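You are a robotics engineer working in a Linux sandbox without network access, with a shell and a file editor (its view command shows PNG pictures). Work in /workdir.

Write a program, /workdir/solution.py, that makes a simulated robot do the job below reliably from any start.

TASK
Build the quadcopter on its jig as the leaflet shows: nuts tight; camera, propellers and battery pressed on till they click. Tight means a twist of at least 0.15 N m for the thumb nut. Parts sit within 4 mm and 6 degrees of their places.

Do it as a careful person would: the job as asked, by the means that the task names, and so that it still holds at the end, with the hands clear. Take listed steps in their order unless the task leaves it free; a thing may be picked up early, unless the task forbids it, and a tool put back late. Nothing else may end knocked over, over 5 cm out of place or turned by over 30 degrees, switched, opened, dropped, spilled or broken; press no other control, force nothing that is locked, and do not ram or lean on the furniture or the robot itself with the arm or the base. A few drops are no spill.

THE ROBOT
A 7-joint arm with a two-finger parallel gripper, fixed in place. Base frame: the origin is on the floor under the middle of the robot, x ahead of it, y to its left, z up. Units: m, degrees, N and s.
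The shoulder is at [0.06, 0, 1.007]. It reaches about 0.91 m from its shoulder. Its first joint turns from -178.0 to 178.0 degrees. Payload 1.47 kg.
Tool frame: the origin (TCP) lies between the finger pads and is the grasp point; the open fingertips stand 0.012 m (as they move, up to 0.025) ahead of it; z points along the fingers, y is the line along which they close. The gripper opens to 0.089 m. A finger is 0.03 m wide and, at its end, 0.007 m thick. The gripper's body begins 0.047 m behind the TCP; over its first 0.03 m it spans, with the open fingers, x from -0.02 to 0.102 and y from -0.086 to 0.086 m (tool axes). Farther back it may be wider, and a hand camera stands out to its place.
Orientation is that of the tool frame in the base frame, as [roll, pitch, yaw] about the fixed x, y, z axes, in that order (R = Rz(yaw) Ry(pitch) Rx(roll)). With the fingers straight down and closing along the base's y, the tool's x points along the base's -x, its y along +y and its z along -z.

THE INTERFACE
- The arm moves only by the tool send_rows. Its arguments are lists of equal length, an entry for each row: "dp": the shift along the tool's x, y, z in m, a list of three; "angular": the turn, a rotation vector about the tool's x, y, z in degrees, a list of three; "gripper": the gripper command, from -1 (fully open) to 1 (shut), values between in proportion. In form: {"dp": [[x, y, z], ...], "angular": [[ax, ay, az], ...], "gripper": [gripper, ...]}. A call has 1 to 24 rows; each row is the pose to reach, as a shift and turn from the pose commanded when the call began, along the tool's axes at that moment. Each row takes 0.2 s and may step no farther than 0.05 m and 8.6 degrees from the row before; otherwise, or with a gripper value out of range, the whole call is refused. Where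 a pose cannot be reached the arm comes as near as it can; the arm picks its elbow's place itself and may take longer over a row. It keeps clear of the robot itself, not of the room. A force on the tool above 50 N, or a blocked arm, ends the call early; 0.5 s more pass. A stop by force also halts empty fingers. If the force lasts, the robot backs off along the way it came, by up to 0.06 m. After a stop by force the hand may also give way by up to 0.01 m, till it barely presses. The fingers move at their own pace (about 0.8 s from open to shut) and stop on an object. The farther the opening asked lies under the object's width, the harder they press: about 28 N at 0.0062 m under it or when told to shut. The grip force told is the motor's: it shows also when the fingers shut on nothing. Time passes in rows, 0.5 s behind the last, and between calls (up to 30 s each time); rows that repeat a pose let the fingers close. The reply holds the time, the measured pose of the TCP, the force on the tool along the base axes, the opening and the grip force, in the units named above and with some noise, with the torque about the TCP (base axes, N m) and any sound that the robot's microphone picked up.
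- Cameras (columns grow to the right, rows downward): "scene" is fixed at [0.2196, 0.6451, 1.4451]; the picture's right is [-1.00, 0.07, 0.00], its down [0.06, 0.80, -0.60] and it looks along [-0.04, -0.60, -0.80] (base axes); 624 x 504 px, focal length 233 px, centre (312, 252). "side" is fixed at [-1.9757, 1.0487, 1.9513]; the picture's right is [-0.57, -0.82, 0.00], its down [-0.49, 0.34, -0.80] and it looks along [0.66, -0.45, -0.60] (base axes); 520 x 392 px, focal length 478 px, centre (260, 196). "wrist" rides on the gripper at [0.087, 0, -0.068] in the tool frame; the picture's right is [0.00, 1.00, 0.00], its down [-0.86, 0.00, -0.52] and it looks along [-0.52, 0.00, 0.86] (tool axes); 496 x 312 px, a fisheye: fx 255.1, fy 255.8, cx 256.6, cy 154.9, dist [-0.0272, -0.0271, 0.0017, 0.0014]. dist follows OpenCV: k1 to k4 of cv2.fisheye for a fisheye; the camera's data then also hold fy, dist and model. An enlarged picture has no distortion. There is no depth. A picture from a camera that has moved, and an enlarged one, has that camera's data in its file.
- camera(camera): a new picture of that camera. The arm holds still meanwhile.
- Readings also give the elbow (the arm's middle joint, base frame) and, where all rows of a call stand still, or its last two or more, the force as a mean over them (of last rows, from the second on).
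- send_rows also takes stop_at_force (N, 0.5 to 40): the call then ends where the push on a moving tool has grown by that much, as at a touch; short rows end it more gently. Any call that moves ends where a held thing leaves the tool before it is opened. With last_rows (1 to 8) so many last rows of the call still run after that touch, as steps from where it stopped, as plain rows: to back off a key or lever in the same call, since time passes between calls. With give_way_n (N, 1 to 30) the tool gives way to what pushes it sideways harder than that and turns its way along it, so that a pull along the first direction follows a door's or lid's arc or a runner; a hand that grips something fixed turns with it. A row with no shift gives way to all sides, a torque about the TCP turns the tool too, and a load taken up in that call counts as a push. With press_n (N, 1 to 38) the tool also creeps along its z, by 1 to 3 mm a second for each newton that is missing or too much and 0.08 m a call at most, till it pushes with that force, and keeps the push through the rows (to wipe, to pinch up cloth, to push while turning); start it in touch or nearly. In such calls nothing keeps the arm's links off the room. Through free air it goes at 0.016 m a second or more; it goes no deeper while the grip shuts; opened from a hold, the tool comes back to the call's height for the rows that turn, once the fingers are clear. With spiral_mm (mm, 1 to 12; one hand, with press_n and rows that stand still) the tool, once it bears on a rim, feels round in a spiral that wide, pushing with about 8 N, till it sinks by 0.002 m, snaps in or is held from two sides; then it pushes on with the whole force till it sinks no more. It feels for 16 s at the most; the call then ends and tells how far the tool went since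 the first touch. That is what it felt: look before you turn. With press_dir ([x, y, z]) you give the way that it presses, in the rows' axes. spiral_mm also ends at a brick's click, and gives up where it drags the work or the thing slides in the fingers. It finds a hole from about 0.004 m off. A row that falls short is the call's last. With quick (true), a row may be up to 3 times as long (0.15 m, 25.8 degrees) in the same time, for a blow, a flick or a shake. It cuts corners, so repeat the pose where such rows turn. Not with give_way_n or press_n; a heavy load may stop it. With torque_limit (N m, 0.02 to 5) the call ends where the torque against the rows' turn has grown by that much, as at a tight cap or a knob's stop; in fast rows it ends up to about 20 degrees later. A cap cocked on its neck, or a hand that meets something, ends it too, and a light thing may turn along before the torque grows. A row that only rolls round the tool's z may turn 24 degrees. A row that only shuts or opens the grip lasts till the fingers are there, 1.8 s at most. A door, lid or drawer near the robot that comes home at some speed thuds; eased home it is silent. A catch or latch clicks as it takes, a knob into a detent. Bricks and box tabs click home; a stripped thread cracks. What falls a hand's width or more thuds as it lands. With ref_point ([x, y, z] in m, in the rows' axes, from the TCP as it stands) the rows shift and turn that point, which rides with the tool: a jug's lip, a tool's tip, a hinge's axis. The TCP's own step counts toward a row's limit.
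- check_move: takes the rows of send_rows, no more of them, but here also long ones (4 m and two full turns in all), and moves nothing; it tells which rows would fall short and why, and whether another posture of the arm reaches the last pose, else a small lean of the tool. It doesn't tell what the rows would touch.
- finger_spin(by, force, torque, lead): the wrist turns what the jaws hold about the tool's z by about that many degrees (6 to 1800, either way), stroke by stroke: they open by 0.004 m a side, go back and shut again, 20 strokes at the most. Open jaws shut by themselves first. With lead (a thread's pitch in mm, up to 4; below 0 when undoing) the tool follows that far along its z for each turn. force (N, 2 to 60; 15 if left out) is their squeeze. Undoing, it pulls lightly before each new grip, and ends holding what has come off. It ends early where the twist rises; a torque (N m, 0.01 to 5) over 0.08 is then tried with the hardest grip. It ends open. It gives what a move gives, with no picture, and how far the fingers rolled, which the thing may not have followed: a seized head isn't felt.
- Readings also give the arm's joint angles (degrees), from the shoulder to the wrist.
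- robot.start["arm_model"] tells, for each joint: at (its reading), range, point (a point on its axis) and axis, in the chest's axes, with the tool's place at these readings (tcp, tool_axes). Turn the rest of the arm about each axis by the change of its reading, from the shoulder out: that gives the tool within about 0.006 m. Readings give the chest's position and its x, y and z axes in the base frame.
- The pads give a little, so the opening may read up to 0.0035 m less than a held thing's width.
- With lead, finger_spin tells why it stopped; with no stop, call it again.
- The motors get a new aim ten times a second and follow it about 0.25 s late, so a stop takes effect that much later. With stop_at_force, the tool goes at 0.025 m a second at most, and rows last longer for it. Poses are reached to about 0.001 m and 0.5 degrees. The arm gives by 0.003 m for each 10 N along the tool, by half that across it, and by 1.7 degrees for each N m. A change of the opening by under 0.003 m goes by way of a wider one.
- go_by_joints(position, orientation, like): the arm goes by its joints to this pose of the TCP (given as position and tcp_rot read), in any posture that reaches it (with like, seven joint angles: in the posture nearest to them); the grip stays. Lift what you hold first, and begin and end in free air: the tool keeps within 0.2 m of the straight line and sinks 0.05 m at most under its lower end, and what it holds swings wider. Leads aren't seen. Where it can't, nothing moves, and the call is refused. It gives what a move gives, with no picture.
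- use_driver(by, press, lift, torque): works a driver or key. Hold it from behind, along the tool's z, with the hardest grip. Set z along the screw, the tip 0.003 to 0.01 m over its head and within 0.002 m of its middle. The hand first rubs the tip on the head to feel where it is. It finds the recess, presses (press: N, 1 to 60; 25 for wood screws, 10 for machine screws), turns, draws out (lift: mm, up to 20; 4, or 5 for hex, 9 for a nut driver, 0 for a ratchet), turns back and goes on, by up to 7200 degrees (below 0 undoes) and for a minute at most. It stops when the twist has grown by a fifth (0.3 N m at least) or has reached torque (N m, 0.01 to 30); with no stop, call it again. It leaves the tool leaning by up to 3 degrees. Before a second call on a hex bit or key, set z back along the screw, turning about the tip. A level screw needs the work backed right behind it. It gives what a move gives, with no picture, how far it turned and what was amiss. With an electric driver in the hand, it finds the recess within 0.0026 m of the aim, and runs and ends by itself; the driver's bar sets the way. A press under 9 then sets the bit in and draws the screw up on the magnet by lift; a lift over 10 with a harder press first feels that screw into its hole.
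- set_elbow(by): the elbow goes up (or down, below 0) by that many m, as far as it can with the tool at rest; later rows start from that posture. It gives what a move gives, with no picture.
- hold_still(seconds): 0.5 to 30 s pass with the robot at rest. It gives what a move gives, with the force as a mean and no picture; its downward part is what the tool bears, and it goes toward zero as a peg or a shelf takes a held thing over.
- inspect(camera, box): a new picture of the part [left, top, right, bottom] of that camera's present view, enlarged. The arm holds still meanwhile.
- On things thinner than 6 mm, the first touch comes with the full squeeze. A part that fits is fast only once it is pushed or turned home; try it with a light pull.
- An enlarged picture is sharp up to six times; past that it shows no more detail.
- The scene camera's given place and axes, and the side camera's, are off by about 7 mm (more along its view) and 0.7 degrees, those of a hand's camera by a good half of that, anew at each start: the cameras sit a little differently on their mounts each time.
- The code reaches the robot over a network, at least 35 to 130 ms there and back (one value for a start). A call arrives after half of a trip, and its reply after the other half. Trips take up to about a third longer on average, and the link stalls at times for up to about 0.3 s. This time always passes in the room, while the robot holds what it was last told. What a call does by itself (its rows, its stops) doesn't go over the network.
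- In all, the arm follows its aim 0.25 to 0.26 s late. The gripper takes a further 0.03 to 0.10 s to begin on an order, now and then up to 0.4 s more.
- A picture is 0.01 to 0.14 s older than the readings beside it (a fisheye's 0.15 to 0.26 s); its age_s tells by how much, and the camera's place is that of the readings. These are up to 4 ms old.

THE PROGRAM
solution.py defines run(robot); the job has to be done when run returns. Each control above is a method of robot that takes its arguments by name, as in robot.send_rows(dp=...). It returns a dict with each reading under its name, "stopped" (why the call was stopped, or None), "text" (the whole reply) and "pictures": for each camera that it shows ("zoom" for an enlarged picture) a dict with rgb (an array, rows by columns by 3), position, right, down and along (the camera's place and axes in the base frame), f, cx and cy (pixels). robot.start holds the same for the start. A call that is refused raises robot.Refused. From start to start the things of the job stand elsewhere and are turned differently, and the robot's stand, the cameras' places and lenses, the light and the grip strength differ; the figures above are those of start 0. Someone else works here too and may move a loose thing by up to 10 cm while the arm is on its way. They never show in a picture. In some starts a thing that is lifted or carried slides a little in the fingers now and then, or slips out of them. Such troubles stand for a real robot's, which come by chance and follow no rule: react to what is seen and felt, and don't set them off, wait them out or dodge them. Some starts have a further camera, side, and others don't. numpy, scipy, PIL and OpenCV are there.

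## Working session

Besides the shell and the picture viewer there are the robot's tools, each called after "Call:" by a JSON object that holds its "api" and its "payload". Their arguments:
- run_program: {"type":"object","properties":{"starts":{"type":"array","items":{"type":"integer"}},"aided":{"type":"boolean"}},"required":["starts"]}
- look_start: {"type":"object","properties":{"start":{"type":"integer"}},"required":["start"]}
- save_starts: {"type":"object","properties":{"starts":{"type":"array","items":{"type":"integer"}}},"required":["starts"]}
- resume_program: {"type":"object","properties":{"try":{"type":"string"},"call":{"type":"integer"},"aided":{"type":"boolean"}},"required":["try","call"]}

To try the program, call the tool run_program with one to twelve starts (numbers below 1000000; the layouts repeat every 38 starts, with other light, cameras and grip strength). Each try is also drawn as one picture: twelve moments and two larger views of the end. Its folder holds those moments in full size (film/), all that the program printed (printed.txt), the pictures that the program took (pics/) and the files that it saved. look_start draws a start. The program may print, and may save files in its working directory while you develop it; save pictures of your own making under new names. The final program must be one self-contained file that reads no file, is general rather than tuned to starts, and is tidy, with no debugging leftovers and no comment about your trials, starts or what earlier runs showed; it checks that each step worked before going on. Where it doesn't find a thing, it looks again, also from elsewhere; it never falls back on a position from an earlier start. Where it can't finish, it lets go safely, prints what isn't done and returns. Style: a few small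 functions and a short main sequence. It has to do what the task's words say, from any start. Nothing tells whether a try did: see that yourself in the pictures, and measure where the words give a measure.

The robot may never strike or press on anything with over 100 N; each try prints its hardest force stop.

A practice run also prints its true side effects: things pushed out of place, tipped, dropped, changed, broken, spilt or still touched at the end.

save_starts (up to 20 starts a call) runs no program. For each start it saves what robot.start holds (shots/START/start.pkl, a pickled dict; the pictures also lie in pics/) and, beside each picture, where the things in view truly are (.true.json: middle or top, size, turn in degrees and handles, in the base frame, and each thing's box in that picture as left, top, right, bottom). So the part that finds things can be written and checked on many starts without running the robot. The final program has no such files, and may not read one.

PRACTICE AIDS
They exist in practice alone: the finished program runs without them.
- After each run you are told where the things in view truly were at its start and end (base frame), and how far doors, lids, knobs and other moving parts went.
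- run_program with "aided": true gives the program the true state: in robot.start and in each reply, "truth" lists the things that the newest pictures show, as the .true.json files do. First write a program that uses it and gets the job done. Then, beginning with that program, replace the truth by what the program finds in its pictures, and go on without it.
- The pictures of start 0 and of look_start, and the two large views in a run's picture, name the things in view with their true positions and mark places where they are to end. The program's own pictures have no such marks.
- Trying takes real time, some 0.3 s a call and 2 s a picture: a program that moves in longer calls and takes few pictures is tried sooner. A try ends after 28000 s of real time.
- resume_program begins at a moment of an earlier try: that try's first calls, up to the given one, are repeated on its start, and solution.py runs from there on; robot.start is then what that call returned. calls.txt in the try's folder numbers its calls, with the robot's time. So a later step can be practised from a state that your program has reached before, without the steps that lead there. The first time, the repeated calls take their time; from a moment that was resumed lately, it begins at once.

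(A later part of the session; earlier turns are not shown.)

View /workdir/tmp/a.png

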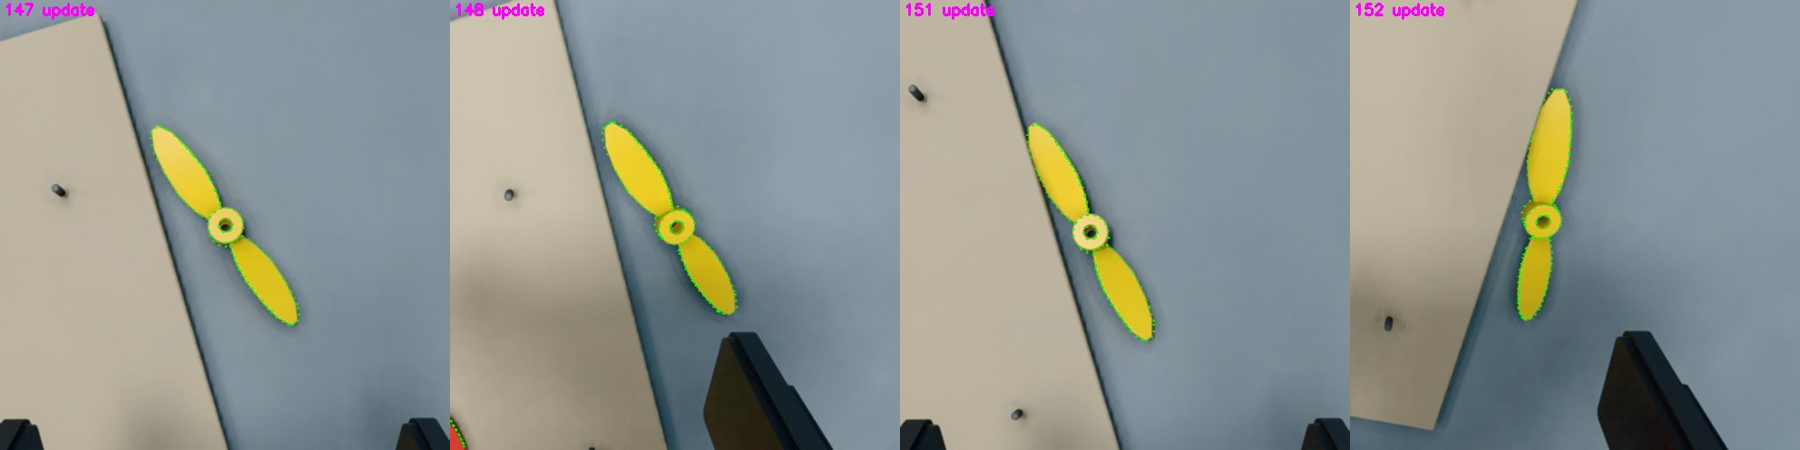

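Call:
{"api": "run_program", "payload": {"starts": [79,90,87,127,129,95,99,101,140,62]}}

```text
start 79: the program ran to its end; ended at 1500 s after 855 calls; force stops 0; side effects: none; picture: runs/026_start79/film.png
truly, at the start (base frame, m): bottom plate middle [0.534, 0.281, 0.776], turned 147.0 degrees; red motor arm middle [0.189, 0.249, 0.755], turned 149.0 degrees; yellow motor arm middle [0.3, 0.455, 0.766], turned -164.0 degrees; yellow motor arm middle [0.233, 0.689, 0.758], turned 169.0 degrees; red motor arm middle [0.184, 0.484, 0.761], turned -120.0 degrees; spacer sleeve middle [0.578, 0.059, 0.758], turned -6.0 degrees; spacer sleeve middle [0.598, 0.197, 0.758], turned -82.0 degrees; clamp plate middle [0.709, 0.247, 0.751], turned 47.0 degrees; speed controller board middle [0.464, 0.165, 0.756], turned -45.0 degrees; flight controller board middle [0.51, 0.11, 0.756], turned -45.0 degrees; top plate middle [0.668, 0.132, 0.759], turned -45.0 degrees; red propeller middle [0.478, 0.453, 0.744], turned 143.0 degrees; yellow propeller middle [0.227, 0.665, 0.748], turned -36.0 degrees; yellow propeller middle [0.102, 0.593, 0.75], turned -105.0 degrees; red propeller middle [0.274, 0.43, 0.751], turned -66.0 degrees; thumb nut middle [0.342, 0.144, 0.746], turned 39.0 degrees
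truly, at the end (base frame, m): bottom plate middle [0.384, 0.321, 0.782], turned -45.0 degrees; red motor arm middle [0.33, 0.333, 0.776], turned 174.0 degrees; yellow motor arm middle [0.389, 0.392, 0.776], turned 94.0 degrees; yellow motor arm middle [0.396, 0.267, 0.776], turned -85.0 degrees; red motor arm middle [0.454, 0.327, 0.776], turned -4.0 degrees; clamp plate middle [0.392, 0.329, 0.778], turned -45.0 degrees; speed controller board middle [0.397, 0.334, 0.774], turned -45.0 degrees; flight controller board middle [0.392, 0.329, 0.782], turned -45.0 degrees; top plate middle [0.392, 0.329, 0.798], turned 135.0 degrees; red propeller middle [0.478, 0.453, 0.744], turned 143.0 degrees; yellow propeller middle [0.226, 0.662, 0.744], turned -41.0 degrees; yellow propeller middle [0.096, 0.595, 0.746], turned -115.0 degrees; red propeller middle [0.274, 0.43, 0.75], turned -66.0 degrees; thumb nut middle [0.423, 0.36, 0.804], turned 74.0 degrees; thumb nut middle [0.525, 0.049, 0.752], turned 71.0 degrees; nose camera middle [0.341, 0.278, 0.772], turned -45.0 degrees
228 the yellow motor arm slipped out of the fingers
522 the thumb nut slipped out of the fingers
679 the thumb nut slipped out of the fingers
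695 the thumb nut slipped out of the fingers
753 the thumb nut slipped out of the fingers
855 not done: thumb nut, yellow propeller, red propeller, red propeller, yellow propeller, battery, tightening the nuts

start 90: the program ran to its end; ended at 1522 s after 921 calls; force stops 0; side effects: none; picture: runs/026_start90/film.png
truly, at the start (base frame, m): bottom plate middle [0.543, -0.205, 0.779], turned -78.0 degrees; red motor arm middle [0.498, 0.164, 0.761], turned -75.0 degrees; yellow motor arm middle [0.609, -0.028, 0.755], turned -75.0 degrees; yellow motor arm middle [0.383, 0.273, 0.761], turned -129.0 degrees; red motor arm middle [0.568, 0.367, 0.76], turned 42.0 degrees; spacer sleeve middle [0.256, -0.347, 0.752], turned -152.0 degrees; spacer sleeve middle [0.405, -0.079, 0.76], turned -101.0 degrees; clamp plate middle [0.515, -0.299, 0.766], turned -90.0 degrees; speed controller board middle [0.395, -0.211, 0.756], turned -90.0 degrees; flight controller board middle [0.388, -0.283, 0.756], turned -90.0 degrees; top plate middle [0.515, -0.379, 0.759], turned -90.0 degrees; red propeller middle [0.586, -0.069, 0.745], turned 137.0 degrees; yellow propeller middle [0.439, 0.07, 0.744], turned 10.0 degrees; yellow propeller middle [0.375, -0.009, 0.752], turned 17.0 degrees; red propeller middle [0.607, 0.126, 0.744], turned -117.0 degrees; thumb nut middle [0.461, -0.085, 0.754], turned -43.0 degrees
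truly, at the end (base frame, m): bottom plate middle [0.449, -0.045, 0.783], turned -90.0 degrees; red motor arm middle [0.502, -0.091, 0.776], turned -49.0 degrees; yellow motor arm middle [0.418, -0.09, 0.776], turned -131.0 degrees; yellow motor arm middle [0.502, 0.002, 0.776], turned 49.0 degrees; red motor arm middle [0.418, 0.001, 0.776], turned 131.0 degrees; clamp plate middle [0.46, -0.045, 0.778], turned -90.0 degrees; speed controller board middle [0.467, -0.044, 0.774], turned -90.0 degrees; flight controller board middle [0.46, -0.044, 0.782], turned -90.0 degrees; top plate middle [0.46, -0.045, 0.798], turned -90.0 degrees; red propeller middle [0.393, 0.03, 0.788], turned -49.0 degrees; yellow propeller middle [0.393, -0.119, 0.788], turned 49.0 degrees; yellow propeller middle [0.527, 0.031, 0.788], turned 49.0 degrees; red propeller middle [0.527, -0.12, 0.788], turned -49.0 degrees; thumb nut middle [0.504, -0.045, 0.803], turned -29.0 degrees; thumb nut middle [0.416, -0.045, 0.803], turned -105.0 degrees; nose camera middle [0.388, -0.044, 0.772], turned -90.0 degrees

start 87: the program ran to its end; ended at 1823 s after 1055 calls; force stops 0; side effects: none; picture: runs/026_start87/film.png
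truly, at the start (base frame, m): bottom plate middle [0.606, 0.238, 0.779], turned -46.0 degrees; red motor arm middle [0.228, 0.595, 0.761], turned 157.0 degrees; yellow motor arm middle [0.537, 0.423, 0.76], turned 90.0 degrees; yellow motor arm middle [0.513, 0.657, 0.755], turned 122.0 degrees; red motor arm middle [0.192, 0.414, 0.761], turned -85.0 degrees; spacer sleeve middle [0.331, 0.217, 0.752], turned -2.0 degrees; spacer sleeve middle [0.379, 0.326, 0.76], turned -102.0 degrees; clamp plate middle [0.666, 0.176, 0.766], turned -46.0 degrees; speed controller board middle [0.518, 0.155, 0.756], turned -46.0 degrees; flight controller board middle [0.564, 0.099, 0.756], turned -46.0 degrees; top plate middle [0.722, 0.119, 0.759], turned -46.0 degrees; red propeller middle [0.136, 0.444, 0.75], turned 31.0 degrees; yellow propeller middle [0.471, 0.447, 0.752], turned -9.0 degrees; yellow propeller middle [0.581, 0.353, 0.747], turned 5.0 degrees; red propeller middle [0.497, 0.731, 0.744], turned -131.0 degrees; thumb nut middle [0.715, 0.002, 0.746], turned 146.0 degrees
truly, at the end (base frame, m): bottom plate middle [0.456, 0.321, 0.783], turned -45.0 degrees; red motor arm middle [0.526, 0.325, 0.776], turned -5.0 degrees; yellow motor arm middle [0.459, 0.391, 0.776], turned 96.0 degrees; yellow motor arm middle [0.467, 0.267, 0.776], turned -86.0 degrees; red motor arm middle [0.401, 0.331, 0.776], turned 176.0 degrees; clamp plate middle [0.463, 0.329, 0.778], turned -45.0 degrees; speed controller board middle [0.468, 0.333, 0.774], turned -45.0 degrees; flight controller board middle [0.463, 0.329, 0.782], turned -45.0 degrees; top plate middle [0.463, 0.329, 0.798], turned 135.0 degrees; red propeller middle [0.363, 0.334, 0.788], turned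 177.0 degrees; yellow propeller middle [0.47, 0.228, 0.788], turned -86.0 degrees; yellow propeller middle [0.455, 0.429, 0.788], turned 96.0 degrees; red propeller middle [0.564, 0.322, 0.788], turned 176.0 degrees; thumb nut middle [0.433, 0.298, 0.803], turned -140.0 degrees; thumb nut middle [0.495, 0.36, 0.803], turned -9.0 degrees; nose camera middle [0.412, 0.278, 0.772], turned -45.0 degrees
390 the fingers met something at the flight controller
401 the fingers met something at the flight controller

start 127: the program ran to its end; ended at 1395 s after 828 calls; force stops 0; side effects: none; picture: runs/026_start127/film.png
truly, at the start (base frame, m): bottom plate middle [0.661, 0.167, 0.779], turned 129.0 degrees; red motor arm middle [0.316, 0.495, 0.766], turned 64.0 degrees; yellow motor arm middle [0.171, 0.459, 0.762], turned -176.0 degrees; yellow motor arm middle [0.375, 0.396, 0.766], turned 76.0 degrees; red motor arm middle [0.283, 0.568, 0.755], turned 36.0 degrees; spacer sleeve middle [0.454, -0.028, 0.752], turned 102.0 degrees; spacer sleeve middle [0.531, 0.212, 0.76], turned 8.0 degrees; clamp plate middle [0.727, 0.092, 0.766], turned -49.0 degrees; speed controller board middle [0.57, 0.059, 0.756], turned -45.0 degrees; flight controller board middle [0.616, 0.004, 0.756], turned -45.0 degrees; top plate middle [0.774, 0.025, 0.759], turned -45.0 degrees; red propeller middle [0.503, 0.431, 0.744], turned -44.0 degrees; yellow propeller middle [0.129, 0.32, 0.744], turned -14.0 degrees; yellow propeller middle [0.325, 0.169, 0.744], turned 37.0 degrees; red propeller middle [0.445, 0.511, 0.745], turned -118.0 degrees; thumb nut middle [0.78, -0.093, 0.746], turned 6.0 degrees
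truly, at the end (base frame, m): bottom plate middle [0.49, 0.215, 0.783], turned -45.0 degrees; red motor arm middle [0.436, 0.225, 0.776], turned 176.0 degrees; yellow motor arm middle [0.501, 0.161, 0.776], turned -85.0 degrees; yellow motor arm middle [0.494, 0.285, 0.776], turned 95.0 degrees; red motor arm middle [0.56, 0.22, 0.776], turned -4.0 degrees; clamp plate middle [0.498, 0.223, 0.778], turned 135.0 degrees; speed controller board middle [0.502, 0.227, 0.774], turned -45.0 degrees; flight controller board middle [0.497, 0.222, 0.782], turned -45.0 degrees; top plate middle [0.498, 0.222, 0.798], turned 135.0 degrees; red propeller middle [0.598, 0.217, 0.788], turned -3.0 degrees; yellow propeller middle [0.504, 0.123, 0.788], turned -86.0 degrees; yellow propeller middle [0.491, 0.323, 0.788], turned -86.0 degrees; red propeller middle [0.398, 0.228, 0.788], turned -4.0 degrees; thumb nut middle [0.467, 0.192, 0.803], turned -51.0 degrees; thumb nut middle [0.529, 0.254, 0.803], turned 74.0 degrees; nose camera middle [0.447, 0.172, 0.772], turned -45.0 degrees

start 129: the program ran to its end; ended at 1396 s after 804 calls; force stops 0; side effects: none; picture: runs/026_start129/film.png
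truly, at the start (base frame, m): bottom plate middle [0.475, 0.415, 0.769], turned 47.0 degrees; red motor arm middle [0.103, 0.457, 0.763], turned 175.0 degrees; yellow motor arm middle [0.497, 0.211, 0.763], turned -99.0 degrees; yellow motor arm middle [0.35, 0.505, 0.761], turned 155.0 degrees; red motor arm middle [0.299, 0.339, 0.768], turned 87.0 degrees; spacer sleeve middle [0.324, 0.16, 0.752], turned 14.0 degrees; spacer sleeve middle [0.613, 0.305, 0.752], turned -81.0 degrees; clamp plate middle [0.61, -0.074, 0.763], turned 29.0 degrees; speed controller board middle [0.534, 0.094, 0.756], turned -45.0 degrees; flight controller board middle [0.581, 0.039, 0.756], turned -45.0 degrees; top plate middle [0.738, 0.061, 0.759], turned -45.0 degrees; red propeller middle [0.158, 0.465, 0.751], turned 40.0 degrees; yellow propeller middle [0.287, 0.644, 0.744], turned -49.0 degrees; yellow propeller middle [0.371, 0.437, 0.75], turned -43.0 degrees; red propeller middle [0.372, 0.584, 0.744], turned 61.0 degrees; thumb nut middle [0.658, 0.252, 0.752], turned -168.0 degrees
truly, at the end (base frame, m): bottom plate middle [0.456, 0.25, 0.783], turned -45.0 degrees; red motor arm middle [0.401, 0.261, 0.776], turned 177.0 degrees; yellow motor arm middle [0.46, 0.32, 0.776], turned 94.0 degrees; yellow motor arm middle [0.467, 0.196, 0.776], turned -85.0 degrees; red motor arm middle [0.526, 0.255, 0.776], turned -5.0 degrees; clamp plate middle [0.463, 0.258, 0.778], turned 135.0 degrees; speed controller board middle [0.468, 0.262, 0.774], turned -45.0 degrees; flight controller board middle [0.463, 0.258, 0.782], turned -45.0 degrees; top plate middle [0.464, 0.258, 0.798], turned -45.0 degrees; red propeller middle [0.363, 0.263, 0.788], turned -3.0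 degrees; yellow propeller middle [0.471, 0.158, 0.788], turned -85.0 degrees; yellow propeller middle [0.457, 0.359, 0.788], turned 94.0 degrees; red propeller middle [0.564, 0.252, 0.788], turned 176.0 degrees; thumb nut middle [0.495, 0.29, 0.803], turned 49.0 degrees; thumb nut middle [0.433, 0.227, 0.803], turned -20.0 degrees; nose camera middle [0.412, 0.207, 0.772], turned -45.0 degrees

start 95: the program ran to its end; ended at 1525 s after 874 calls; force stops 0; side effects: none; picture: runs/026_start95/film.png
truly, at the start (base frame, m): bottom plate middle [0.559, -0.126, 0.773], turned 97.0 degrees; red motor arm middle [0.292, 0.239, 0.766], turned -116.0 degrees; yellow motor arm middle [0.456, 0.078, 0.763], turned -169.0 degrees; yellow motor arm middle [0.369, 0.028, 0.763], turned 86.0 degrees; red motor arm middle [0.461, 0.301, 0.761], turned -122.0 degrees; spacer sleeve middle [0.353, -0.426, 0.752], turned -33.0 degrees; spacer sleeve middle [0.299, 0.125, 0.752], turned -12.0 degrees; clamp plate middle [0.635, -0.343, 0.754], turned -2.0 degrees; speed controller board middle [0.422, -0.169, 0.756], turned -92.0 degrees; flight controller board middle [0.412, -0.241, 0.756], turned -92.0 degrees; top plate middle [0.535, -0.342, 0.759], turned -92.0 degrees; red propeller middle [0.317, 0.042, 0.744], turned -101.0 degrees; yellow propeller middle [0.618, 0.168, 0.744], turned 53.0 degrees; yellow propeller middle [0.593, -0.036, 0.745], turned -150.0 degrees; red propeller middle [0.412, 0.412, 0.75], turned -36.0 degrees; thumb nut middle [0.305, -0.056, 0.746], turned 135.0 degrees
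truly, at the end (base frame, m): bottom plate middle [0.449, 0.006, 0.783], turned -90.0 degrees; red motor arm middle [0.418, 0.051, 0.776], turned 131.0 degrees; yellow motor arm middle [0.502, 0.052, 0.776], turned 50.0 degrees; yellow motor arm middle [0.418, -0.04, 0.776], turned -131.0 degrees; red motor arm middle [0.502, -0.04, 0.776], turned -49.0 degrees; clamp plate middle [0.46, 0.005, 0.778], turned -90.0 degrees; speed controller board middle [0.467, 0.006, 0.774], turned -90.0 degrees; flight controller board middle [0.46, 0.006, 0.782], turned -90.0 degrees; top plate middle [0.46, 0.005, 0.798], turned -90.0 degrees; red propeller middle [0.528, -0.069, 0.788], turned 131.0 degrees; yellow propeller middle [0.393, -0.069, 0.788], turned 49.0 degrees; yellow propeller middle [0.526, 0.082, 0.788], turned -130.0 degrees; red propeller middle [0.393, 0.08, 0.788], turned 132.0 degrees; thumb nut middle [0.504, 0.006, 0.803], turned -177.0 degrees; thumb nut middle [0.416, 0.006, 0.803], turned -45.0 degrees; nose camera middle [0.388, 0.006, 0.772], turned -91.0 degrees
803 the battery has moved

start 99: the program ran to its end; ended at 1505 s after 885 calls; force stops 0; side effects: none; picture: runs/026_start99/film.png
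truly, at the start (base frame, m): bottom plate middle [0.622, 0.262, 0.779], turned -45.0 degrees; red motor arm middle [0.221, 0.658, 0.761], turned 116.0 degrees; yellow motor arm middle [0.442, 0.45, 0.763], turned -115.0 degrees; yellow motor arm middle [0.176, 0.535, 0.766], turned -167.0 degrees; red motor arm middle [0.198, 0.355, 0.761], turned 65.0 degrees; spacer sleeve middle [0.506, 0.397, 0.76], turned 110.0 degrees; spacer sleeve middle [0.334, 0.2, 0.752], turned -173.0 degrees; clamp plate middle [0.687, 0.213, 0.766], turned -44.0 degrees; speed controller board middle [0.536, 0.178, 0.756], turned -45.0 degrees; flight controller board middle [0.582, 0.123, 0.756], turned -45.0 degrees; top plate middle [0.74, 0.145, 0.759], turned -45.0 degrees; red propeller middle [0.252, 0.531, 0.751], turned 153.0 degrees; yellow propeller middle [0.356, 0.682, 0.744], turned -155.0 degrees; yellow propeller middle [0.079, 0.438, 0.747], turned 149.0 degrees; red propeller middle [0.265, 0.276, 0.744], turned -71.0 degrees; thumb nut middle [0.851, 0.215, 0.746], turned -146.0 degrees
truly, at the end (base frame, m): bottom plate middle [0.455, 0.321, 0.783], turned -45.0 degrees; red motor arm middle [0.4, 0.332, 0.776], turned 175.0 degrees; yellow motor arm middle [0.459, 0.391, 0.776], turned 95.0 degrees; yellow motor arm middle [0.467, 0.267, 0.776], turned -84.0 degrees; red motor arm middle [0.525, 0.326, 0.776], turned -4.0 degrees; clamp plate middle [0.463, 0.328, 0.778], turned -45.0 degrees; speed controller board middle [0.467, 0.333, 0.774], turned -45.0 degrees; flight controller board middle [0.463, 0.329, 0.782], turned -45.0 degrees; top plate middle [0.463, 0.329, 0.798], turned 135.0 degrees; red propeller middle [0.362, 0.335, 0.788], turned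 176.0 degrees; yellow propeller middle [0.456, 0.429, 0.788], turned 94.0 degrees; yellow propeller middle [0.471, 0.229, 0.788], turned -84.0 degrees; red propeller middle [0.563, 0.323, 0.788], turned -4.0 degrees; thumb nut middle [0.494, 0.36, 0.803], turned 39.0 degrees; thumb nut middle [0.432, 0.298, 0.803], turned 30.0 degrees; nose camera middle [0.411, 0.278, 0.772], turned -45.0 degrees

start 101: the program ran to its end; ended at 1724 s after 1037 calls; force stops 0; side effects: none; picture: runs/026_start101/film.png
truly, at the start (base frame, m): bottom plate middle [0.704, 0.182, 0.777], turned 31.0 degrees; red motor arm middle [0.291, 0.62, 0.761], turned -134.0 degrees; yellow motor arm middle [0.424, 0.364, 0.762], turned 70.0 degrees; yellow motor arm middle [0.152, 0.358, 0.755], turned 127.0 degrees; red motor arm middle [0.375, 0.217, 0.755], turned -18.0 degrees; spacer sleeve middle [0.6, 0.03, 0.758], turned -158.0 degrees; spacer sleeve middle [0.866, 0.095, 0.752], turned -23.0 degrees; clamp plate middle [0.559, 0.404, 0.756], turned 101.0 degrees; speed controller board middle [0.57, 0.13, 0.756], turned -45.0 degrees; flight controller board middle [0.616, 0.074, 0.756], turned -45.0 degrees; top plate middle [0.774, 0.096, 0.759], turned -45.0 degrees; red propeller middle [0.515, 0.245, 0.752], turned -148.0 degrees; yellow propeller middle [0.431, 0.613, 0.744], turned 161.0 degrees; yellow propeller middle [0.393, 0.175, 0.744], turned -24.0 degrees; red propeller middle [0.301, 0.695, 0.744], turned -99.0 degrees; thumb nut middle [0.598, -0.092, 0.746], turned 79.0 degrees
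truly, at the end (base frame, m): bottom plate middle [0.491, 0.286, 0.783], turned -45.0 degrees; red motor arm middle [0.436, 0.297, 0.776], turned 176.0 degrees; yellow motor arm middle [0.494, 0.356, 0.776], turned 96.0 degrees; yellow motor arm middle [0.502, 0.232, 0.776], turned -85.0 degrees; red motor arm middle [0.561, 0.291, 0.776], turned -4.0 degrees; clamp plate middle [0.499, 0.294, 0.778], turned 135.0 degrees; speed controller board middle [0.503, 0.298, 0.774], turned -45.0 degrees; flight controller board middle [0.499, 0.293, 0.782], turned -45.0 degrees; top plate middle [0.499, 0.293, 0.798], turned 135.0 degrees; red propeller middle [0.398, 0.3, 0.788], turned -4.0 degrees; yellow propeller middle [0.506, 0.194, 0.788], turned -85.0 degrees; yellow propeller middle [0.49, 0.394, 0.788], turned 96.0 degrees; red propeller middle [0.599, 0.288, 0.788], turned 176.0 degrees; thumb nut middle [0.467, 0.263, 0.803], turned 109.0 degrees; thumb nut middle [0.53, 0.325, 0.803], turned -176.0 degrees; nose camera middle [0.447, 0.243, 0.772], turned -45.0 degrees
611 the thumb nut slipped out of the fingers
627 the thumb nut slipped out of the fingers
931 the fingers cannot get at the battery
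935 the fingers cannot get at the battery

start 140: the program ran to its end; ended at 1348 s after 798 calls; force stops 0; side effects: none; picture: runs/026_start140/film.png
truly, at the start (base frame, m): bottom plate middle [0.481, 0.481, 0.77], turned 75.0 degrees; red motor arm middle [0.349, 0.649, 0.755], turned 150.0 degrees; yellow motor arm middle [0.26, 0.529, 0.765], turned 71.0 degrees; yellow motor arm middle [0.204, 0.626, 0.761], turned 29.0 degrees; red motor arm middle [0.281, 0.342, 0.76], turned -58.0 degrees; spacer sleeve middle [0.336, 0.192, 0.752], turned -47.0 degrees; spacer sleeve middle [0.413, 0.079, 0.752], turned 11.0 degrees; clamp plate middle [0.633, 0.292, 0.766], turned 123.0 degrees; speed controller board middle [0.466, 0.253, 0.756], turned -45.0 degrees; flight controller board middle [0.512, 0.198, 0.756], turned -45.0 degrees; top plate middle [0.67, 0.219, 0.759], turned -45.0 degrees; red propeller middle [0.155, 0.705, 0.75], turned -64.0 degrees; yellow propeller middle [0.016, 0.519, 0.746], turned 9.0 degrees; yellow propeller middle [0.37, 0.795, 0.744], turned -51.0 degrees; red propeller middle [0.097, 0.394, 0.744], turned 131.0 degrees; thumb nut middle [0.532, 0.12, 0.752], turned -73.0 degrees
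truly, at the end (base frame, m): bottom plate middle [0.385, 0.392, 0.783], turned -45.0 degrees; red motor arm middle [0.33, 0.403, 0.776], turned 176.0 degrees; yellow motor arm middle [0.395, 0.338, 0.776], turned -86.0 degrees; yellow motor arm middle [0.389, 0.462, 0.776], turned 95.0 degrees; red motor arm middle [0.455, 0.397, 0.776], turned -5.0 degrees; clamp plate middle [0.392, 0.4, 0.778], turned 135.0 degrees; speed controller board middle [0.397, 0.404, 0.774], turned -45.0 degrees; flight controller board middle [0.392, 0.4, 0.782], turned -45.0 degrees; top plate middle [0.393, 0.4, 0.798], turned -45.0 degrees; red propeller middle [0.292, 0.405, 0.788], turned -3.0 degrees; yellow propeller middle [0.398, 0.3, 0.788], turned -86.0 degrees; yellow propeller middle [0.386, 0.5, 0.788], turned -86.0 degrees; red propeller middle [0.493, 0.393, 0.788], turned -5.0 degrees; thumb nut middle [0.424, 0.431, 0.803], turned -27.0 degrees; thumb nut middle [0.361, 0.369, 0.803], turned -108.0 degrees; nose camera middle [0.341, 0.349, 0.772], turned -45.0 degrees

start 62: the program ran to its end; ended at 1410 s after 833 calls; force stops 0; side effects: none; picture: runs/026_start62/film.png
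truly, at the start (base frame, m): bottom plate middle [0.354, 0.513, 0.772], turned -143.0 degrees; red motor arm middle [0.022, 0.482, 0.761], turned 175.0 degrees; yellow motor arm middle [0.175, 0.294, 0.758], turned -55.0 degrees; yellow motor arm middle [0.085, 0.596, 0.76], turned 177.0 degrees; red motor arm middle [0.185, 0.682, 0.762], turned -41.0 degrees; spacer sleeve middle [0.563, 0.105, 0.758], turned 121.0 degrees; spacer sleeve middle [0.562, -0.074, 0.752], turned -144.0 degrees; clamp plate middle [0.301, 0.216, 0.751], turned -136.0 degrees; speed controller board middle [0.464, 0.165, 0.756], turned -45.0 degrees; flight controller board middle [0.51, 0.11, 0.756], turned -45.0 degrees; top plate middle [0.668, 0.132, 0.759], turned -45.0 degrees; red propeller middle [0.257, 0.624, 0.75], turned 22.0 degrees; yellow propeller middle [0.268, 0.454, 0.75], turned 60.0 degrees; yellow propeller middle [0.424, 0.444, 0.748], turned 174.0 degrees; red propeller middle [0.174, 0.716, 0.745], turned -56.0 degrees; thumb nut middle [0.778, 0.258, 0.746], turned 153.0 degrees
truly, at the end (base frame, m): bottom plate middle [0.385, 0.321, 0.783], turned -45.0 degrees; red motor arm middle [0.455, 0.326, 0.776], turned -4.0 degrees; yellow motor arm middle [0.389, 0.391, 0.776], turned 95.0 degrees; yellow motor arm middle [0.397, 0.267, 0.776], turned -85.0 degrees; red motor arm middle [0.331, 0.332, 0.776], turned 175.0 degrees; clamp plate middle [0.393, 0.329, 0.778], turned -45.0 degrees; speed controller board middle [0.397, 0.333, 0.774], turned -45.0 degrees; flight controller board middle [0.393, 0.328, 0.782], turned -45.0 degrees; top plate middle [0.393, 0.328, 0.798], turned -45.0 degrees; red propeller middle [0.493, 0.324, 0.788], turned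 -3.0 degrees; yellow propeller middle [0.386, 0.43, 0.788], turned -86.0 degrees; yellow propeller middle [0.4, 0.229, 0.788], turned -85.0 degrees; red propeller middle [0.292, 0.335, 0.788], turned -4.0 degrees; thumb nut middle [0.362, 0.298, 0.803], turned 16.0 degrees; thumb nut middle [0.424, 0.36, 0.803], turned 64.0 degrees; nose camera middle [0.342, 0.278, 0.772], turned -45.0 degrees
```

```bash
cd /workdir; grep -v "  \. " runs/026_start79/out.txt | sed -n '/STEP 12/,$p' | cut -c1-190
```

```text
 488  829.5 ==== STEP 12 thumb nut real 1001 cpu 65 mem 521
 492  836.5 find thumb nut fit1.04 at[113. 422.  -1.] t2  [131, 132]
 492  836.5 pick thumb nut w24 m0.14 drop0.0 pitch28 roll-0 tip[-0.3  0.3  7.8] to [104. 328.  -2.]
 496  847.7 confirm True 133 [ 0.08  0.03 -0.44] [-0.1 -0.7 -2.7]
 499  852.9    left 0.2
 503  859.9 held 134 0.12  | 0.71 d[-0.1  0.  -0.1] r[-0.   0.3 -0. ] | 0.72 d[-0.4  0.   0.2] r[-0.4  0.1 -0.8] 
 504  862.9    left 3.2
 508  867.2 parked thumb nut fit1.04 at[104. 328.   4.] t0 
 513  875.5 find thumb nut fit1.05 at[103. 329.   4.] t1  [135, 136]
 513  875.5 pick thumb nut w24 m1.17 drop0.0 pitch0 roll0 tip[0.  0.  6.3] to [-44.  -0.  48.]
 516  883.1 confirm True 137 [-0.03  0.06  0.04] [ 0.2  0.2 -0.2]
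 519  888.4    left 0.4
 522  895.5 !! the thumb nut slipped out of the fingers
 526  902.8    + found thumb nut fit1.03 at[ 17. 225.   4.] t179 
 526  902.8 frame [0, 1, 2, 3, 4, 5, 6, 7, 8, 9, 10, 11]
 530  909.3 find thumb nut fit1.03 at[166.  95.  -2.] t2  [140, 141]
 530  909.3 pick thumb nut w24 m1.16 drop0.0 pitch0 roll0 tip[0.  0.  6.3] to [-44.  -0.  48.]
 532  915.3 confirm True 142 [ 0.14 -0.06 -0.18] [-0.3 -0.5 -0.8]
 535  920.5    left -1.1
 539  925.9 held 143 0.05  | 0.54 d[ 0. -0.  0.] r[-0.1  2.1 -0.1] | 0.52 d[-0.  -0.1  0.3] r[-0.1  1.2 -1.5] 
 544  933.5    left 6.0
 544  933.5 lowered True 4.1
 544  933.5 inserted [0.06 0.61 4.11] [-0.1 -0.1  0.2]
 546  937.6 turned 298 of 298 (23, 0.2) M 0.05
 552  948.4 turned 284 of 284 (23, 0.2) M -0.01
 558  959.5 turned 284 of 284 (23, 0.2) M -0.04
 564  970.5 turned 283 of 283 (23, 0.2) M 0.01
 570  981.3 turned 284 of 284 (23, 0.2) M 0.02
 576  992.1 turned 284 of 284 (23, 0.2) M -0.01
 582 1001.1 turned 83 of 83 (23, 0.2) M 0.03
 589 1011.1 check thumb nut True 0.62 0.62 [-0.04  0.1   0.06] [ 0.  -0.  -0.7] 145 
 589 1011.1 BUILT thumb nut [-0.06  0.09  0.  ] [ 0.   0.  14.3] 
 589 1011.1 ==== STEP 13 thumb nut real 1204 cpu 72 mem 521
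 593 1019.7 find thumb nut fit1.00 at[ 17. 225.   5.] t179  [146, 147]
 593 1019.7 pick thumb nut w24 m-6.40 drop1.0 pitch-145 roll-0 tip[-7.3 -4.2  4.9] to [ 20. 220.  11.]
 595 1028.8 confirm True 148 [-0.    0.09  0.14] [ 0.2  0.1 -0.1]
 598 1034.3    left 0.3
 602 1038.7 held 149 0.37  | 0.46 d[ 0.3 -0.1  0.2] r[ 0.2 -0.8 -0. ] | 0.47 d[0.5 0.1 0.9] r[-1.2  2.5 -0.8] 
 603 1041.8    left 3.6
 606 1045.2 parked thumb nut fit1.00 at[ 20. 220.   4.] t179 
 611 1052.2 find thumb nut fit0.98 at[ 20. 220.   4.] t178  [150, 151]
 611 1052.2 pick thumb nut w24 m-4.81 drop1.0 pitch-145 roll0 tip[-0.  -6.9  2.7] to [ 36. 212.  13.]
 613 1058.0 confirm True 152 [ 0.02  0.08 -0.09] [ 0.4 -0.2  0.7]
 616 1063.2    left -0.1
 620 1070.2 held 153 0.16  | 0.67 d[-0.1 -0.  -0.1] r[ 0.  -0.3 -0. ] | 0.71 d[-0.4  0.1  0.2] r[ 0.3 -0.7  0.5] 
 621 1073.1    left 4.3
 624 1076.5 parked thumb nut fit0.98 at[ 32. 208.  11.] t110 
 629 1083.7 find thumb nut fit0.97 at[ 23. 199.   4.] t178  [154, 155]
 629 1083.7 pick thumb nut w24 m-4.51 drop0.6 pitch126 roll-0 tip[-2.4 -8.9 -0.2] to [ 36. 156.  13.]
 632 1091.0 confirm True 156 [-0.02 -0.   -0.23] [-0.6  0.5  1.9]
 635 1096.1    left 0.1
 640 1105.1 held 157 0.16  | 0.45 d[ 0.1 -0.1  0.1] r[-0.3  0.3 -0.3] | 0.48 d[0.4 0.1 0.2] r[-1.5  2.3 -1.7] 
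 641 1107.9    left 4.8
 644 1111.3 parked thumb nut fit0.97 at[ 32. 160.  11.] t110 
 649 1120.8 find thumb nut fit1.00 at[ 35. 157.  10.] t90  [158, 159]
 649 1120.8 pick thumb nut w24 m-0.80 drop0.3 pitch-55 roll0 tip[-0.  -2.7 12.8] to [ 92. 292.  -2.]
 652 1128.9 confirm True 160 [-0.13  0.65 -0.17] [ 0.9  0.3 -0.4]
 655 1134.1    left 0.3
 661 1144.5 held 161 0.15  | 0.68 d[ 0.1 -0.   0.1] r[0.  0.9 0. ] | 0.74 d[ 0.2 -0.1  0.4] r[0.6 4.2 1.1] 
 662 1147.7    left 2.3
 665 1151.1 parked thumb nut fit1.00 at[ 92. 292.   4.] t0 
 670 1157.8 find thumb nut fit1.05 at[ 92. 293.   4.] t1  [162, 163]
 670 1157.8 pick thumb nut w24 m1.17 drop0.0 pitch0 roll0 tip[0.  0.  6.3] to [44. -0. 49.]
 673 1167.8 confirm True 164 [-0.06 -0.09 -0.19] [-0.6  0.4  1.2]
 676 1173.0    left 0.2
 679 1178.8 !! the thumb nut slipped out of the fingers
 683 1184.4    + found thumb nut fit1.02 at[ 68. 114.  -2.] t178 
 683 1184.4 frame [0, 1, 2, 3, 4, 5, 6, 7, 8, 9, 10, 11, 12]
 687 1190.4 find thumb nut fit0.98 at[ 69. 114.  -1.] t178  [167, 168]
 687 1190.4 pick thumb nut w24 m-4.42 drop0.8 pitch126 roll0 tip[-0.  -8.8 -0.4] to [ 26. 170.  12.]
 689 1196.8 confirm True 169 [ 0.01 -0.02  0.16] [-0.3  0.7  0. ]
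 692 1202.0    left -0.0
 695 1206.7 !! the thumb nut slipped out of the fingers
 700 1213.1    + found thumb nut fit1.02 at[ 78. 118.  -2.] t178 
 704 1220.7 find thumb nut fit0.99 at[ 78. 118.  -2.] t179  [172, 173]
 704 1220.7 pick thumb nut w24 m-6.57 drop0.0 pitch145 roll-0 tip[-10.   -5.8   3.3] to [ 20. 172.  11.]
 709 1235.9 confirm True 174 [-0.01  0.03  0.02] [0.1 0.1 0.6]
 712 1241.1    left 0.4
 716 1246.3 held 175 0.05  | 0.59 d[-0. -0. -0.] r[-0.3 -0.1 -0.3] | 0.56 d[-0.  -0.1 -0.1] r[-2.3  1.8 -1.9] 
 717 1249.4    left 3.2
 720 1252.8 parked thumb nut fit0.99 at[ 20. 172.   4.] t179 
 725 1258.8 find thumb nut fit0.99 at[ 20. 172.   5.] t179  [176, 177]
 725 1258.8 pick thumb nut w24 m-6.41 drop0.7 pitch145 roll0 tip[5.8 5.8 4.6] to [ 20. 172.  11.]
 727 1266.2 confirm True 178 [-0.07 -0.04 -0.06] [-0.3  0.2  1.1]
 730 1271.4    left 0.6
 736 1278.2 held 179 0.22  | 0.55 d[-0.1 -0.1 -0.2] r[-0.2 -0.7 -0.1] | 0.52 d[-0.1 -0.1 -0.2] r[-0.1 -0.9 -0.2] 
 737 1281.2    left 4.3
 740 1284.6 parked thumb nut fit0.99 at[ 20. 172.   4.] t179 
 745 1290.6 find thumb nut fit0.97 at[ 20. 171.   4.] t178  [180, 181]
 745 1290.6 pick thumb nut w24 m-4.87 drop1.0 pitch-145 roll0 tip[-0.  -6.9  2.7] to [ 62. 282.  13.]
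 747 1298.6 confirm True 182 [ 0.03 -0.03 -0.07] [-0.3 -0.5 -0.9]
 750 1303.8    left 1.3
 753 1310.7 !! the thumb nut slipped out of the fingers
 757 1319.2 UNFOLD [-132.9, -0.4, 133.2, 135.3, 53.8, 37.9, -101.4] [34.1, -6.1, 10.1, 106.6, 0.9, 79.5, -0.9]
 761 1328.0    + found thumb nut fit1.03 at[ 19. 257.   4.] t179 
 765 1335.3 find thumb nut fit1.00 at[ 19. 257.   4.] t179  [185, 186]
 765 1335.3 pick thumb nut w24 m-4.83 drop1.0 pitch-145 roll0 tip[-0.  -6.9  2.7] to [ 30. 250.  13.]
 767 1342.7 confirm True 187 [ 0.02  0.03 -0.08] [0.2 0.2 1.1]
 770 1347.9    left -0.2
 776 1357.8 held 188 0.14  | 0.65 d[-0.   0.1 -0. ] r[-0.  -0.2  0. ] | 0.69 d[-0.4  0.1  0.4] r[-1.3 -0.6  1.2] 
 777 1360.7    left 4.4
 780 1364.1 parked thumb nut fit1.00 at[ 32. 256.  11.] t110 
 785 1370.6 find thumb nut fit0.96 at[ 35. 272.   5.] t178  [189, 190]
 785 1370.6 pick thumb nut w24 m-6.40 drop0.2 pitch145 roll0 tip[0.  8.1 4.4] to [ 32. 268.  11.]
 787 1378.0 confirm True 191 [ 0.06 -0.06 -0.08] [ 0.3 -0.5  0.4]
 790 1383.1    left 0.8
 794 1388.1 held 192 0.24  | 0.57 d[-0.1 -0.2 -0.1] r[-0.1 -0.1 -0.1] | 0.59 d[-0.  -0.3 -0.2] r[1.6 1.5 1.4] 
 795 1391.0    left 3.1
 798 1394.4 parked thumb nut fit0.96 at[ 32. 268.   4.] t178 
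 803 1400.6 find thumb nut fit1.00 at[ 31. 269.   5.] t180  [193, 194]
 803 1400.6 pick thumb nut w24 m-6.42 drop1.0 pitch-145 roll-0 tip[-8.4  0.   4.9] to [ 20. 160.  11.]
 806 1411.4 confirm True 195 [ 0.05 -0.01  0.16] [-0.4  0.2 -1.3]
 809 1416.7    left 0.5
 814 1425.3 held 196 0.31  | 0.47 d[ 0.2 -0.1  0.2] r[-0.1 -0.8  0. ] | 0.54 d[0.2 0.3 1.2] r[-2.3  2.1 -2.1] 
 815 1428.3    left 4.3
 818 1431.7 parked thumb nut fit1.00 at[ 20. 160.   4.] t180 
 823 1439.7 find thumb nut fit1.00 at[ 20. 161.   5.] t179  [197, 198]
 823 1439.7 pick thumb nut w24 m-4.86 drop1.0 pitch145 roll0 tip[-0.  -6.9  2.7] to [ 38. 270.  13.]
 825 1446.0 confirm True 199 [ 0.   -0.08 -0.02] [-0.9  0.4  0. ]
 828 1451.1    left 1.4
 832 1457.8 held 200 0.33  | 0.51 d[0.2 0.1 0.2] r[0.1 0.1 0.1] | 0.49 d[-0.   0.1  0.4] r[-1.1 -3.7 -1.3] 
 833 1460.8    left 3.1
 836 1464.2 parked thumb nut fit1.00 at[ 44. 268.  11.] t110 
 841 1471.4 find thumb nut fit1.00 at[ 40. 270.  10.] t88  [201, 202]
 841 1471.4 pick thumb nut w24 m-1.34 drop0.5 pitch-68 roll0 tip[-0.5 -1.9 13.2] to [104. 291.  -1.]
 843 1478.8 confirm True 203 [ 0.    0.01 -0.02] [ 0.3 -0.3  0.5]
 846 1484.5    left 0.4
 850 1492.0 held 204 0.49  | 0.67 d[ 0.3 -0.1  0.3] r[-0.1 -1.3 -0.1] | 0.66 d[-2.4  0.2  3.5] r[-0.7 -1.7  0.4] 
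 851 1495.0    left 4.0
 854 1498.4 parked thumb nut fit1.00 at[104. 292.   5.] t12 
 855 1500.0 !! not done: thumb nut, yellow propeller, red propeller, red propeller, yellow propeller, battery, tightening the nuts
 855 1500.0 END real 1652 cpu 131
```

```bash
cd /workdir && cat src/b_parts.py
```

```text
# ---------------------------------------------------------------- the kit (x to the front, z up from a part's underside)

SIGNS = (-1, 1)
CORNERS = list(itertools.product(SIGNS, SIGNS))
ALL_ROUND = range(0, 360, 15)
ACROSS, ALONG = (0, 180), (90, 270)

# Two opposite faces: their middle, the headings they run along, their distance, length and height,
# how much they are liked for a grip, how far past them the fingertips may reach, and how they are tipped over.
Faces = namedtuple("Faces", "middle headings width length height merit past tip", defaults=[0, 4, 0])


class Kind:
    """A sort of thing: its shape, the colour it is found by, where it may be held, how many turns leave it the same,
    how else it may lie, how unsteadily, the colour of its base, from what lean it rights itself, which other
    poses look much the same, and which turns it over within the same outline."""

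    def __init__(self, name, solids, key, faces=(), turns=1, rests=(), loose=1.0, ground=None, rights=20, alike=(), over=None):
        self.name, self.shape, self.key, self.faces, self.over = name, Shape(solids), key, faces, over
        self.loose, self.ground, self.rights, self.alike = loose, ground, rights, [np.eye(4), *alike]
        self.rests = [np.eye(4)] * max(2 * len(rests), 1) + [pose(turn=turn) for turn in rests]
        self.twins = pose(turn=np.outer(np.arange(turns) * 360 / turns, UP))

    def unrest(self, poses):
        """A small penalty for leaning away from the ways in which the thing lies by itself."""
        ups = np.array([R[2, :3] for R in self.rests])
        if len(self.twins) > 2:
            off = np.abs(np.arccos(np.clip(poses[:, 2, 2:3], -1, 1)) - np.arccos(ups[:, 2]))
        else:
            off = np.arccos(np.clip(poses[:, 2, :3] @ ups.T, -1, 1))
        return (0.07 * off + 0.3 * np.maximum(off - 0.45, 0) + 0.02 * (1 - ups[:, 2])).min(1)

    def apart(self, A, B):
        """How far the points of the thing lie apart in two poses, on average."""
        points = self.shape.skin[::5]
        return np.linalg.norm(carry(A @ self.twins, points) - carry(B, points), axis=2).mean(1).min()


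class Thing:
    def __init__(self, kind, T, loose=True):
        self.kind, self.shape, self.T, self.loose = kind, kind.shape, T, loose
        self.parked = self.tries = 0

    @property
    def middle(self):
        return carry(self.T, self.shape.middle)

    @property
    def skin(self):
        return carry(self.T, self.shape.skin)


def wall(colour, x, y, yaw, length, thickness, z0, z1, lead):
    """A guide wall whose inner face stands at x, y and has a lead-in at its top."""
    section = (0, z0), (thickness, z0), (thickness, z1), (lead, z1), (0, z1 - 1.3 * lead)
    return Solid(colour, carry(at(x, y, 0, yaw), [(u, s * length / 2, z) for s in SIGNS for u, z in section]))


def board(name, colour, extras):
    solids = [block(colour, 0, 0, 41, 41, 3.2, 4.8, r=3), *extras,
              *[block("any", 0, 18 * s, 16, 5, 4.8, 8) for s in SIGNS],
              *[disc("brass", 15.25 * a, 15.25 * b, 7.5, 0, 8) for a, b in CORNERS],
              *[hole(15.25 * a, 15.25 * b, 4.5, 8) for a, b in CORNERS]]
    return Kind(name, solids, colour, [Faces((0, 0, 4.5), ACROSS, 41, 34, 3)], loose=0.5,
                alike=[at(yaw=yaw) for yaw in (90, 180, 270)])


def motor_arm(colour):
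    solids = [block("black", -50.2, 0, 80.5, 14, 0, 6, r=2), disc("black", 0, 0, 27.6, 0, 6),
              disc("steel", 0, 0, 22, 6, 9.4), disc(colour, 0, 0, 24, 9.4, 20.1, bevel=0.8),
              disc("steel", 0, 0, 4, 22, 30, bevel=0.8), block("white", -47.5, 0, 5, 8, 6, 8.5),
              hole(-84.5, 0, 4.3, 6), hole(-66.5, 0, 4.3, 6)]
    faces = [Faces((x, 0, 3), ACROSS, 14, 40, 6, (-60 - x) / 100) for x in (-33, -46, -60)]
    faces += [Faces((0, 0, 14.5), ALL_ROUND, 24, 2, 10, -0.3)]
    return Kind(f"{colour} motor arm", solids, colour, faces, rests=[(95, 0, 0), (-95, 0, 0)], rights=34)


def propeller(colour, pitch):
    outline = (5, 2.5), (10, 4.8), (16, 6.6), (23, 7.5), (30, 7.1), (37, 6.3), (43, 5.3), (48, 2.4)
    blade = carry(pose((0, 0, 4.4), (pitch, 0, 0)), [(x, a * y, b / 2) for x, y in outline for a, b in CORNERS])
    blade[:, 1] += math.copysign(2.6, pitch) * (blade[:, 0] / 48) ** 1.5
    solids = [disc(colour, 0, 0, 13.9, 0, 8.3), hole(0, 0, 5.4, 8.3),
              Solid(colour, blade), Solid(colour, blade * [-1, -1, 1])]
    faces = [Faces((0, 0, 4.3), ACROSS, 14, 2, 8.6, past=-1.8), *[Faces((24 * s, 0, 2.4), ACROSS, 14, 2, 2, -1.2) for s in SIGNS],
             *[Faces((0, 0, 4.2), ACROSS, 8.3, 12, 12, -0.5, -3, 90 * s) for s in SIGNS]]
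    return Kind(f"{colour} propeller", solids, colour, faces, turns=2, rests=[(90, 0, 0), (-90, 0, 0), (180, 0, 0)], rights=45,
                over=at(z=8.3, yaw=math.copysign(5.2, pitch)) @ FLIP)


JIG = Kind("jig", [
    block("grey", 6, 0, 195, 195, -8, 0, bevel=0.5), block("blue", 11, 0, 122, 40, 0, 9.5),
    patch("yellow", [(88, 15.6), (88, -15.6), (101.8, 0)], 0),
    wall("blue", 80.4, 0, 0, 24, 4, 0, 14.7, 1.5), wall("blue", -58.4, 0, 180, 24, 4, 0, 14.7, 1.5),
    *[wall("blue", 8 + 58 * a, 29.4 * b, 90 * b, 10, 4, 0, 14.7, 1.5) for a, b in CORNERS],
    *[disc("blue", 66 * a, 76 * b, 22, 0, 12.5, bevel=0.4) for a, b in CORNERS]], "blue", loose=0, ground="grey")
CARDS = [
    Kind("arm card", [
        block("tan", 0, 0, 270, 255, 0, 6),
        *[disc("black", x, 65 * s, 3.3, 6, 14) for x in (-100, -35) for s in SIGNS],
        *[block("black", x, 65 * s + y, 10, width, 6, 15.5) for x in (40, 105) for s in SIGNS
          for y, width in ((-22, 6), (38, 20))]], "tan", loose=0),
    Kind("plate card", [
        block("tan", 0, 0, 309, 247, 0, 6),
        *[disc("black", 125, y, 4, 6, 15) for y in (-95, -45, 15, 75)],
        *[block("black", x, y, 8, width, 6, 15.3) for x in (-107, -43) for y, width in ((-89.5, 40), (-3.5, 28), (77, 26))],
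        *[block("tan", 52, y, 22, 22, 6, 12) for y in (-92, -20)]], "tan", loose=0)]

BOTTOM = Kind("bottom plate", [
    block("black", 11, 0, 138, 58, 0, 3, r=7.5),
    *[disc("steel", x * a, y * b, 3, 3, 8.6, bevel=0.6) for x, y in ((12, 11), (23.55, 24.8)) for a, b in CORNERS],
    *[disc("steel", 44 * s, 0, 5, 3, 49, bevel=1) for s in SIGNS],
    *[wall("orange", 68, 9.9 * s, 90 * s, 18, 2.7, 3, 10.8, 1) for s in SIGNS],
    *[wall("orange", 68 + 10.2 * s, 0, 90 - 90 * s, 18, 1.7, 3, 7.8, 0.8) for s in SIGNS]], "orange",
    [*[Faces((x, 0, 1.5), ACROSS, 58, 40, 3, -abs(x - 11) / 100) for x in (11, -8, 32)],
     Faces((44, 0, 31), ALL_ROUND, 5, 2, 34, -0.5), Faces((-44, 0, 31), ALL_ROUND, 5, 2, 34, -0.8)])
CLAMP = Kind("clamp plate", [
    block("grey", 0, 0, 108, 44, 0, 3, r=5.2), *[hole(44 * s, 0, 5.6, 3) for s in SIGNS],
    *[disc("steel", 15.25 * a, 15.25 * b, 3, 3, 21.8, bevel=1) for a, b in CORNERS]], "grey",
    [*[Faces((x, 0, 1.5), ACROSS, 44, 40, 3, -abs(x) / 100) for x in (0, -18, 18, -34, 34)],
     *[Faces((15.25 * s, 0, 12), ACROSS, 33.5, 2, 16, -0.6) for s in SIGNS],
     *[Faces((0, 15.25 * s, 12), ALONG, 33.5, 2, 16, -0.6) for s in SIGNS]], turns=2)
TOP = Kind("top plate", [
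    block("black", 0, 0, 116, 42, 0, 3, r=7.2), *[hole(44 * s, 0, 5.7, 3) for s in SIGNS],
    *[wall("orange", 0, 15.35 * s, 90 * s, 36, 3.1, 3, 9, 1.2) for s in SIGNS],
    *[wall("orange", 27.35 * s, 0, 90 - 90 * s, 20, 3.1, 3, 6.5, 1) for s in SIGNS]], "orange",
    [Faces((0, 0, 1.5), ACROSS, 42, 40, 3), Faces((0, 0, 6), ACROSS, 37, 36, 6, -0.3)], turns=2)
SPEED_BOARD = board("speed controller", "green", [
    disc("navy", 0, 0, 7, 0, 13.7).moved(pose((-19.8, 0, 4.8), (0, -90, 0))),
    *[block("black", 9 * a, 6 * b, 5.7, 4.5, 4.8, 5.7) for a in (-1, 0, 1) for b in (-1.5, -0.5, 0.5, 1.5)]])
FLIGHT_BOARD = board("flight controller", "purple", [
    block("black", -4, 0, 12.2, 12.2, 4.8, 5.8), block("steel", 6, 0, 4, 4, 4.8, 4.85),
    patch("steel", [(7.8, 6.3), (7.8, -6.3), (16.2, 0)], 4.8)])
ARMS = {colour: motor_arm(colour) for colour in ("yellow", "red")}
PROPELLERS = {"yellow": propeller("yellow", -22), "red": propeller("red", 22)}
CAMERA = Kind("camera", [
    block("white", 0, 0, 18, 19, 0, 19.8, r=1.3, under=0.75),
    disc("black", 0, 0, 12.4, 8, 18, bevel=0.75).moved(pose((0, 0, 12.9), (0, 90, 0)))], "white",
    [Faces((0, 0, 10), ACROSS, 19, 16, 18), Faces((4.5, 0, 12.6), ALONG, 27, 8, 9, -0.6)],
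    rests=[(90, 0, 0), (-90, 0, 0), (180, 0, 0), (0, -90, 0)],
    alike=[at(z=10) @ pose(turn=(angle, 0, 0)) @ at(z=-10) for angle in (90, 180, 270)])
SLEEVE = Kind("sleeve", [disc("teal", 0, 0, 11.6, 0, 23.8), hole(0, 0, 6.5, 23.8)], "teal",
              [Faces((0, 0, 12), ALL_ROUND, 12, 2, 23)], turns=12, rests=[(90, 0, 0)], rights=8)
NUT = Kind("thumb nut", [
    disc("gold", 0, 0, 13.2, 0, 4.6), disc("gold", 0, 0, 23.8, 4.6, 13), hole(0, 0, 5.7, 13), hole(0, 0, 7.2, -0.02)], "gold",
    [Faces((0, 0, 8.6), ALL_ROUND, 24, 2, 8.6, past=-2)], turns=12, rests=[(50, 0, 0), (90, 0, 0), (180, 0, 0)],
    alike=[at(z=17.2) @ FLIP])
BATTERY = Kind("battery", [
    block("blue", 0, 0, 54, 29.7, 1.3, 23.7, r=2.6, bevel=1.7, under=0.2), block("blue", 0, 0, 44, 20, 0, 1.3)], "blue",
    [Faces((0, 0, 12), ACROSS, 30, 48, 20), Faces((0, 0, 12), ALONG, 54, 26, 20, -0.3)], turns=2,
    rests=[(90, 0, 0), (-90, 0, 0), (0, 90, 0), (0, -90, 0), (180, 0, 0)], over=at(z=24) @ FLIP)

# The leaflet's steps: a part's seat on the bottom plate, the step whose part carries it, how far it is guided there,
# from how high it may slide home by itself, how high it may stand before it is made fast, how that is done,
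# and how near to which spot on its length the fingers have to hold it.
Step = namedtuple("Step", "kind seat host guided drop snug fix near", defaults=[None, (0, 99)])
ON_JIG = at(z=9.5)
MOTORS = [(colour, at(66.3 * a, 75.8 * b, 3, math.degrees(math.atan2(13.8 * b, 11.55 * a))))
          for colour, a, b in (("yellow", -1, -1), ("red", -1, 1), ("red", 1, -1), ("yellow", 1, 1))]
STEPS = [Step(BOTTOM, at(), None, 5.2, 0, 2.8),
         *[Step(ARMS[colour], seat, 0, 5.6, 0, 3.3, near=(-60, 20)) for colour, seat in MOTORS],
         Step(CLAMP, at(z=9), 0, 40, 4, 9),
         Step(SPEED_BOARD, at(z=12), 5, 19, 3, 6),
         Step(FLIGHT_BOARD, at(z=20), 5, 11, 3, 5),
         Step(CAMERA, at(68, 0, 3), 0, 7.8, 0, 3.5, "click", (0, 7)),
         *[Step(SLEEVE, at(44 * s, 0, 12), 0, 37, 12, 16) for s in SIGNS],
         Step(TOP, at(z=36), 0, 13, 3, 5),
         *[Step(NUT, at(44 * s, 0, 39), 0, 10, 0, 7, "screw", (0, 1.5)) for s in SIGNS],
         *[Step(PROPELLERS[colour], seat @ at(z=22), 1 + k, 8, 0, 5, "click", (0, 7)) for k, (colour, seat) in enumerate(MOTORS)],
         Step(BATTERY, at(z=39), 11, 6, 0, 3, "click", (0, 7))]
FRAME, STACK = 5, 14  # how many steps there are up to the last arm, and up to the last nut
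SEARCH_ORDER = [SPEED_BOARD, FLIGHT_BOARD, BOTTOM, TOP, BATTERY, SLEEVE, *PROPELLERS.values(), *ARMS.values(), NUT,
                CLAMP, CAMERA]
```

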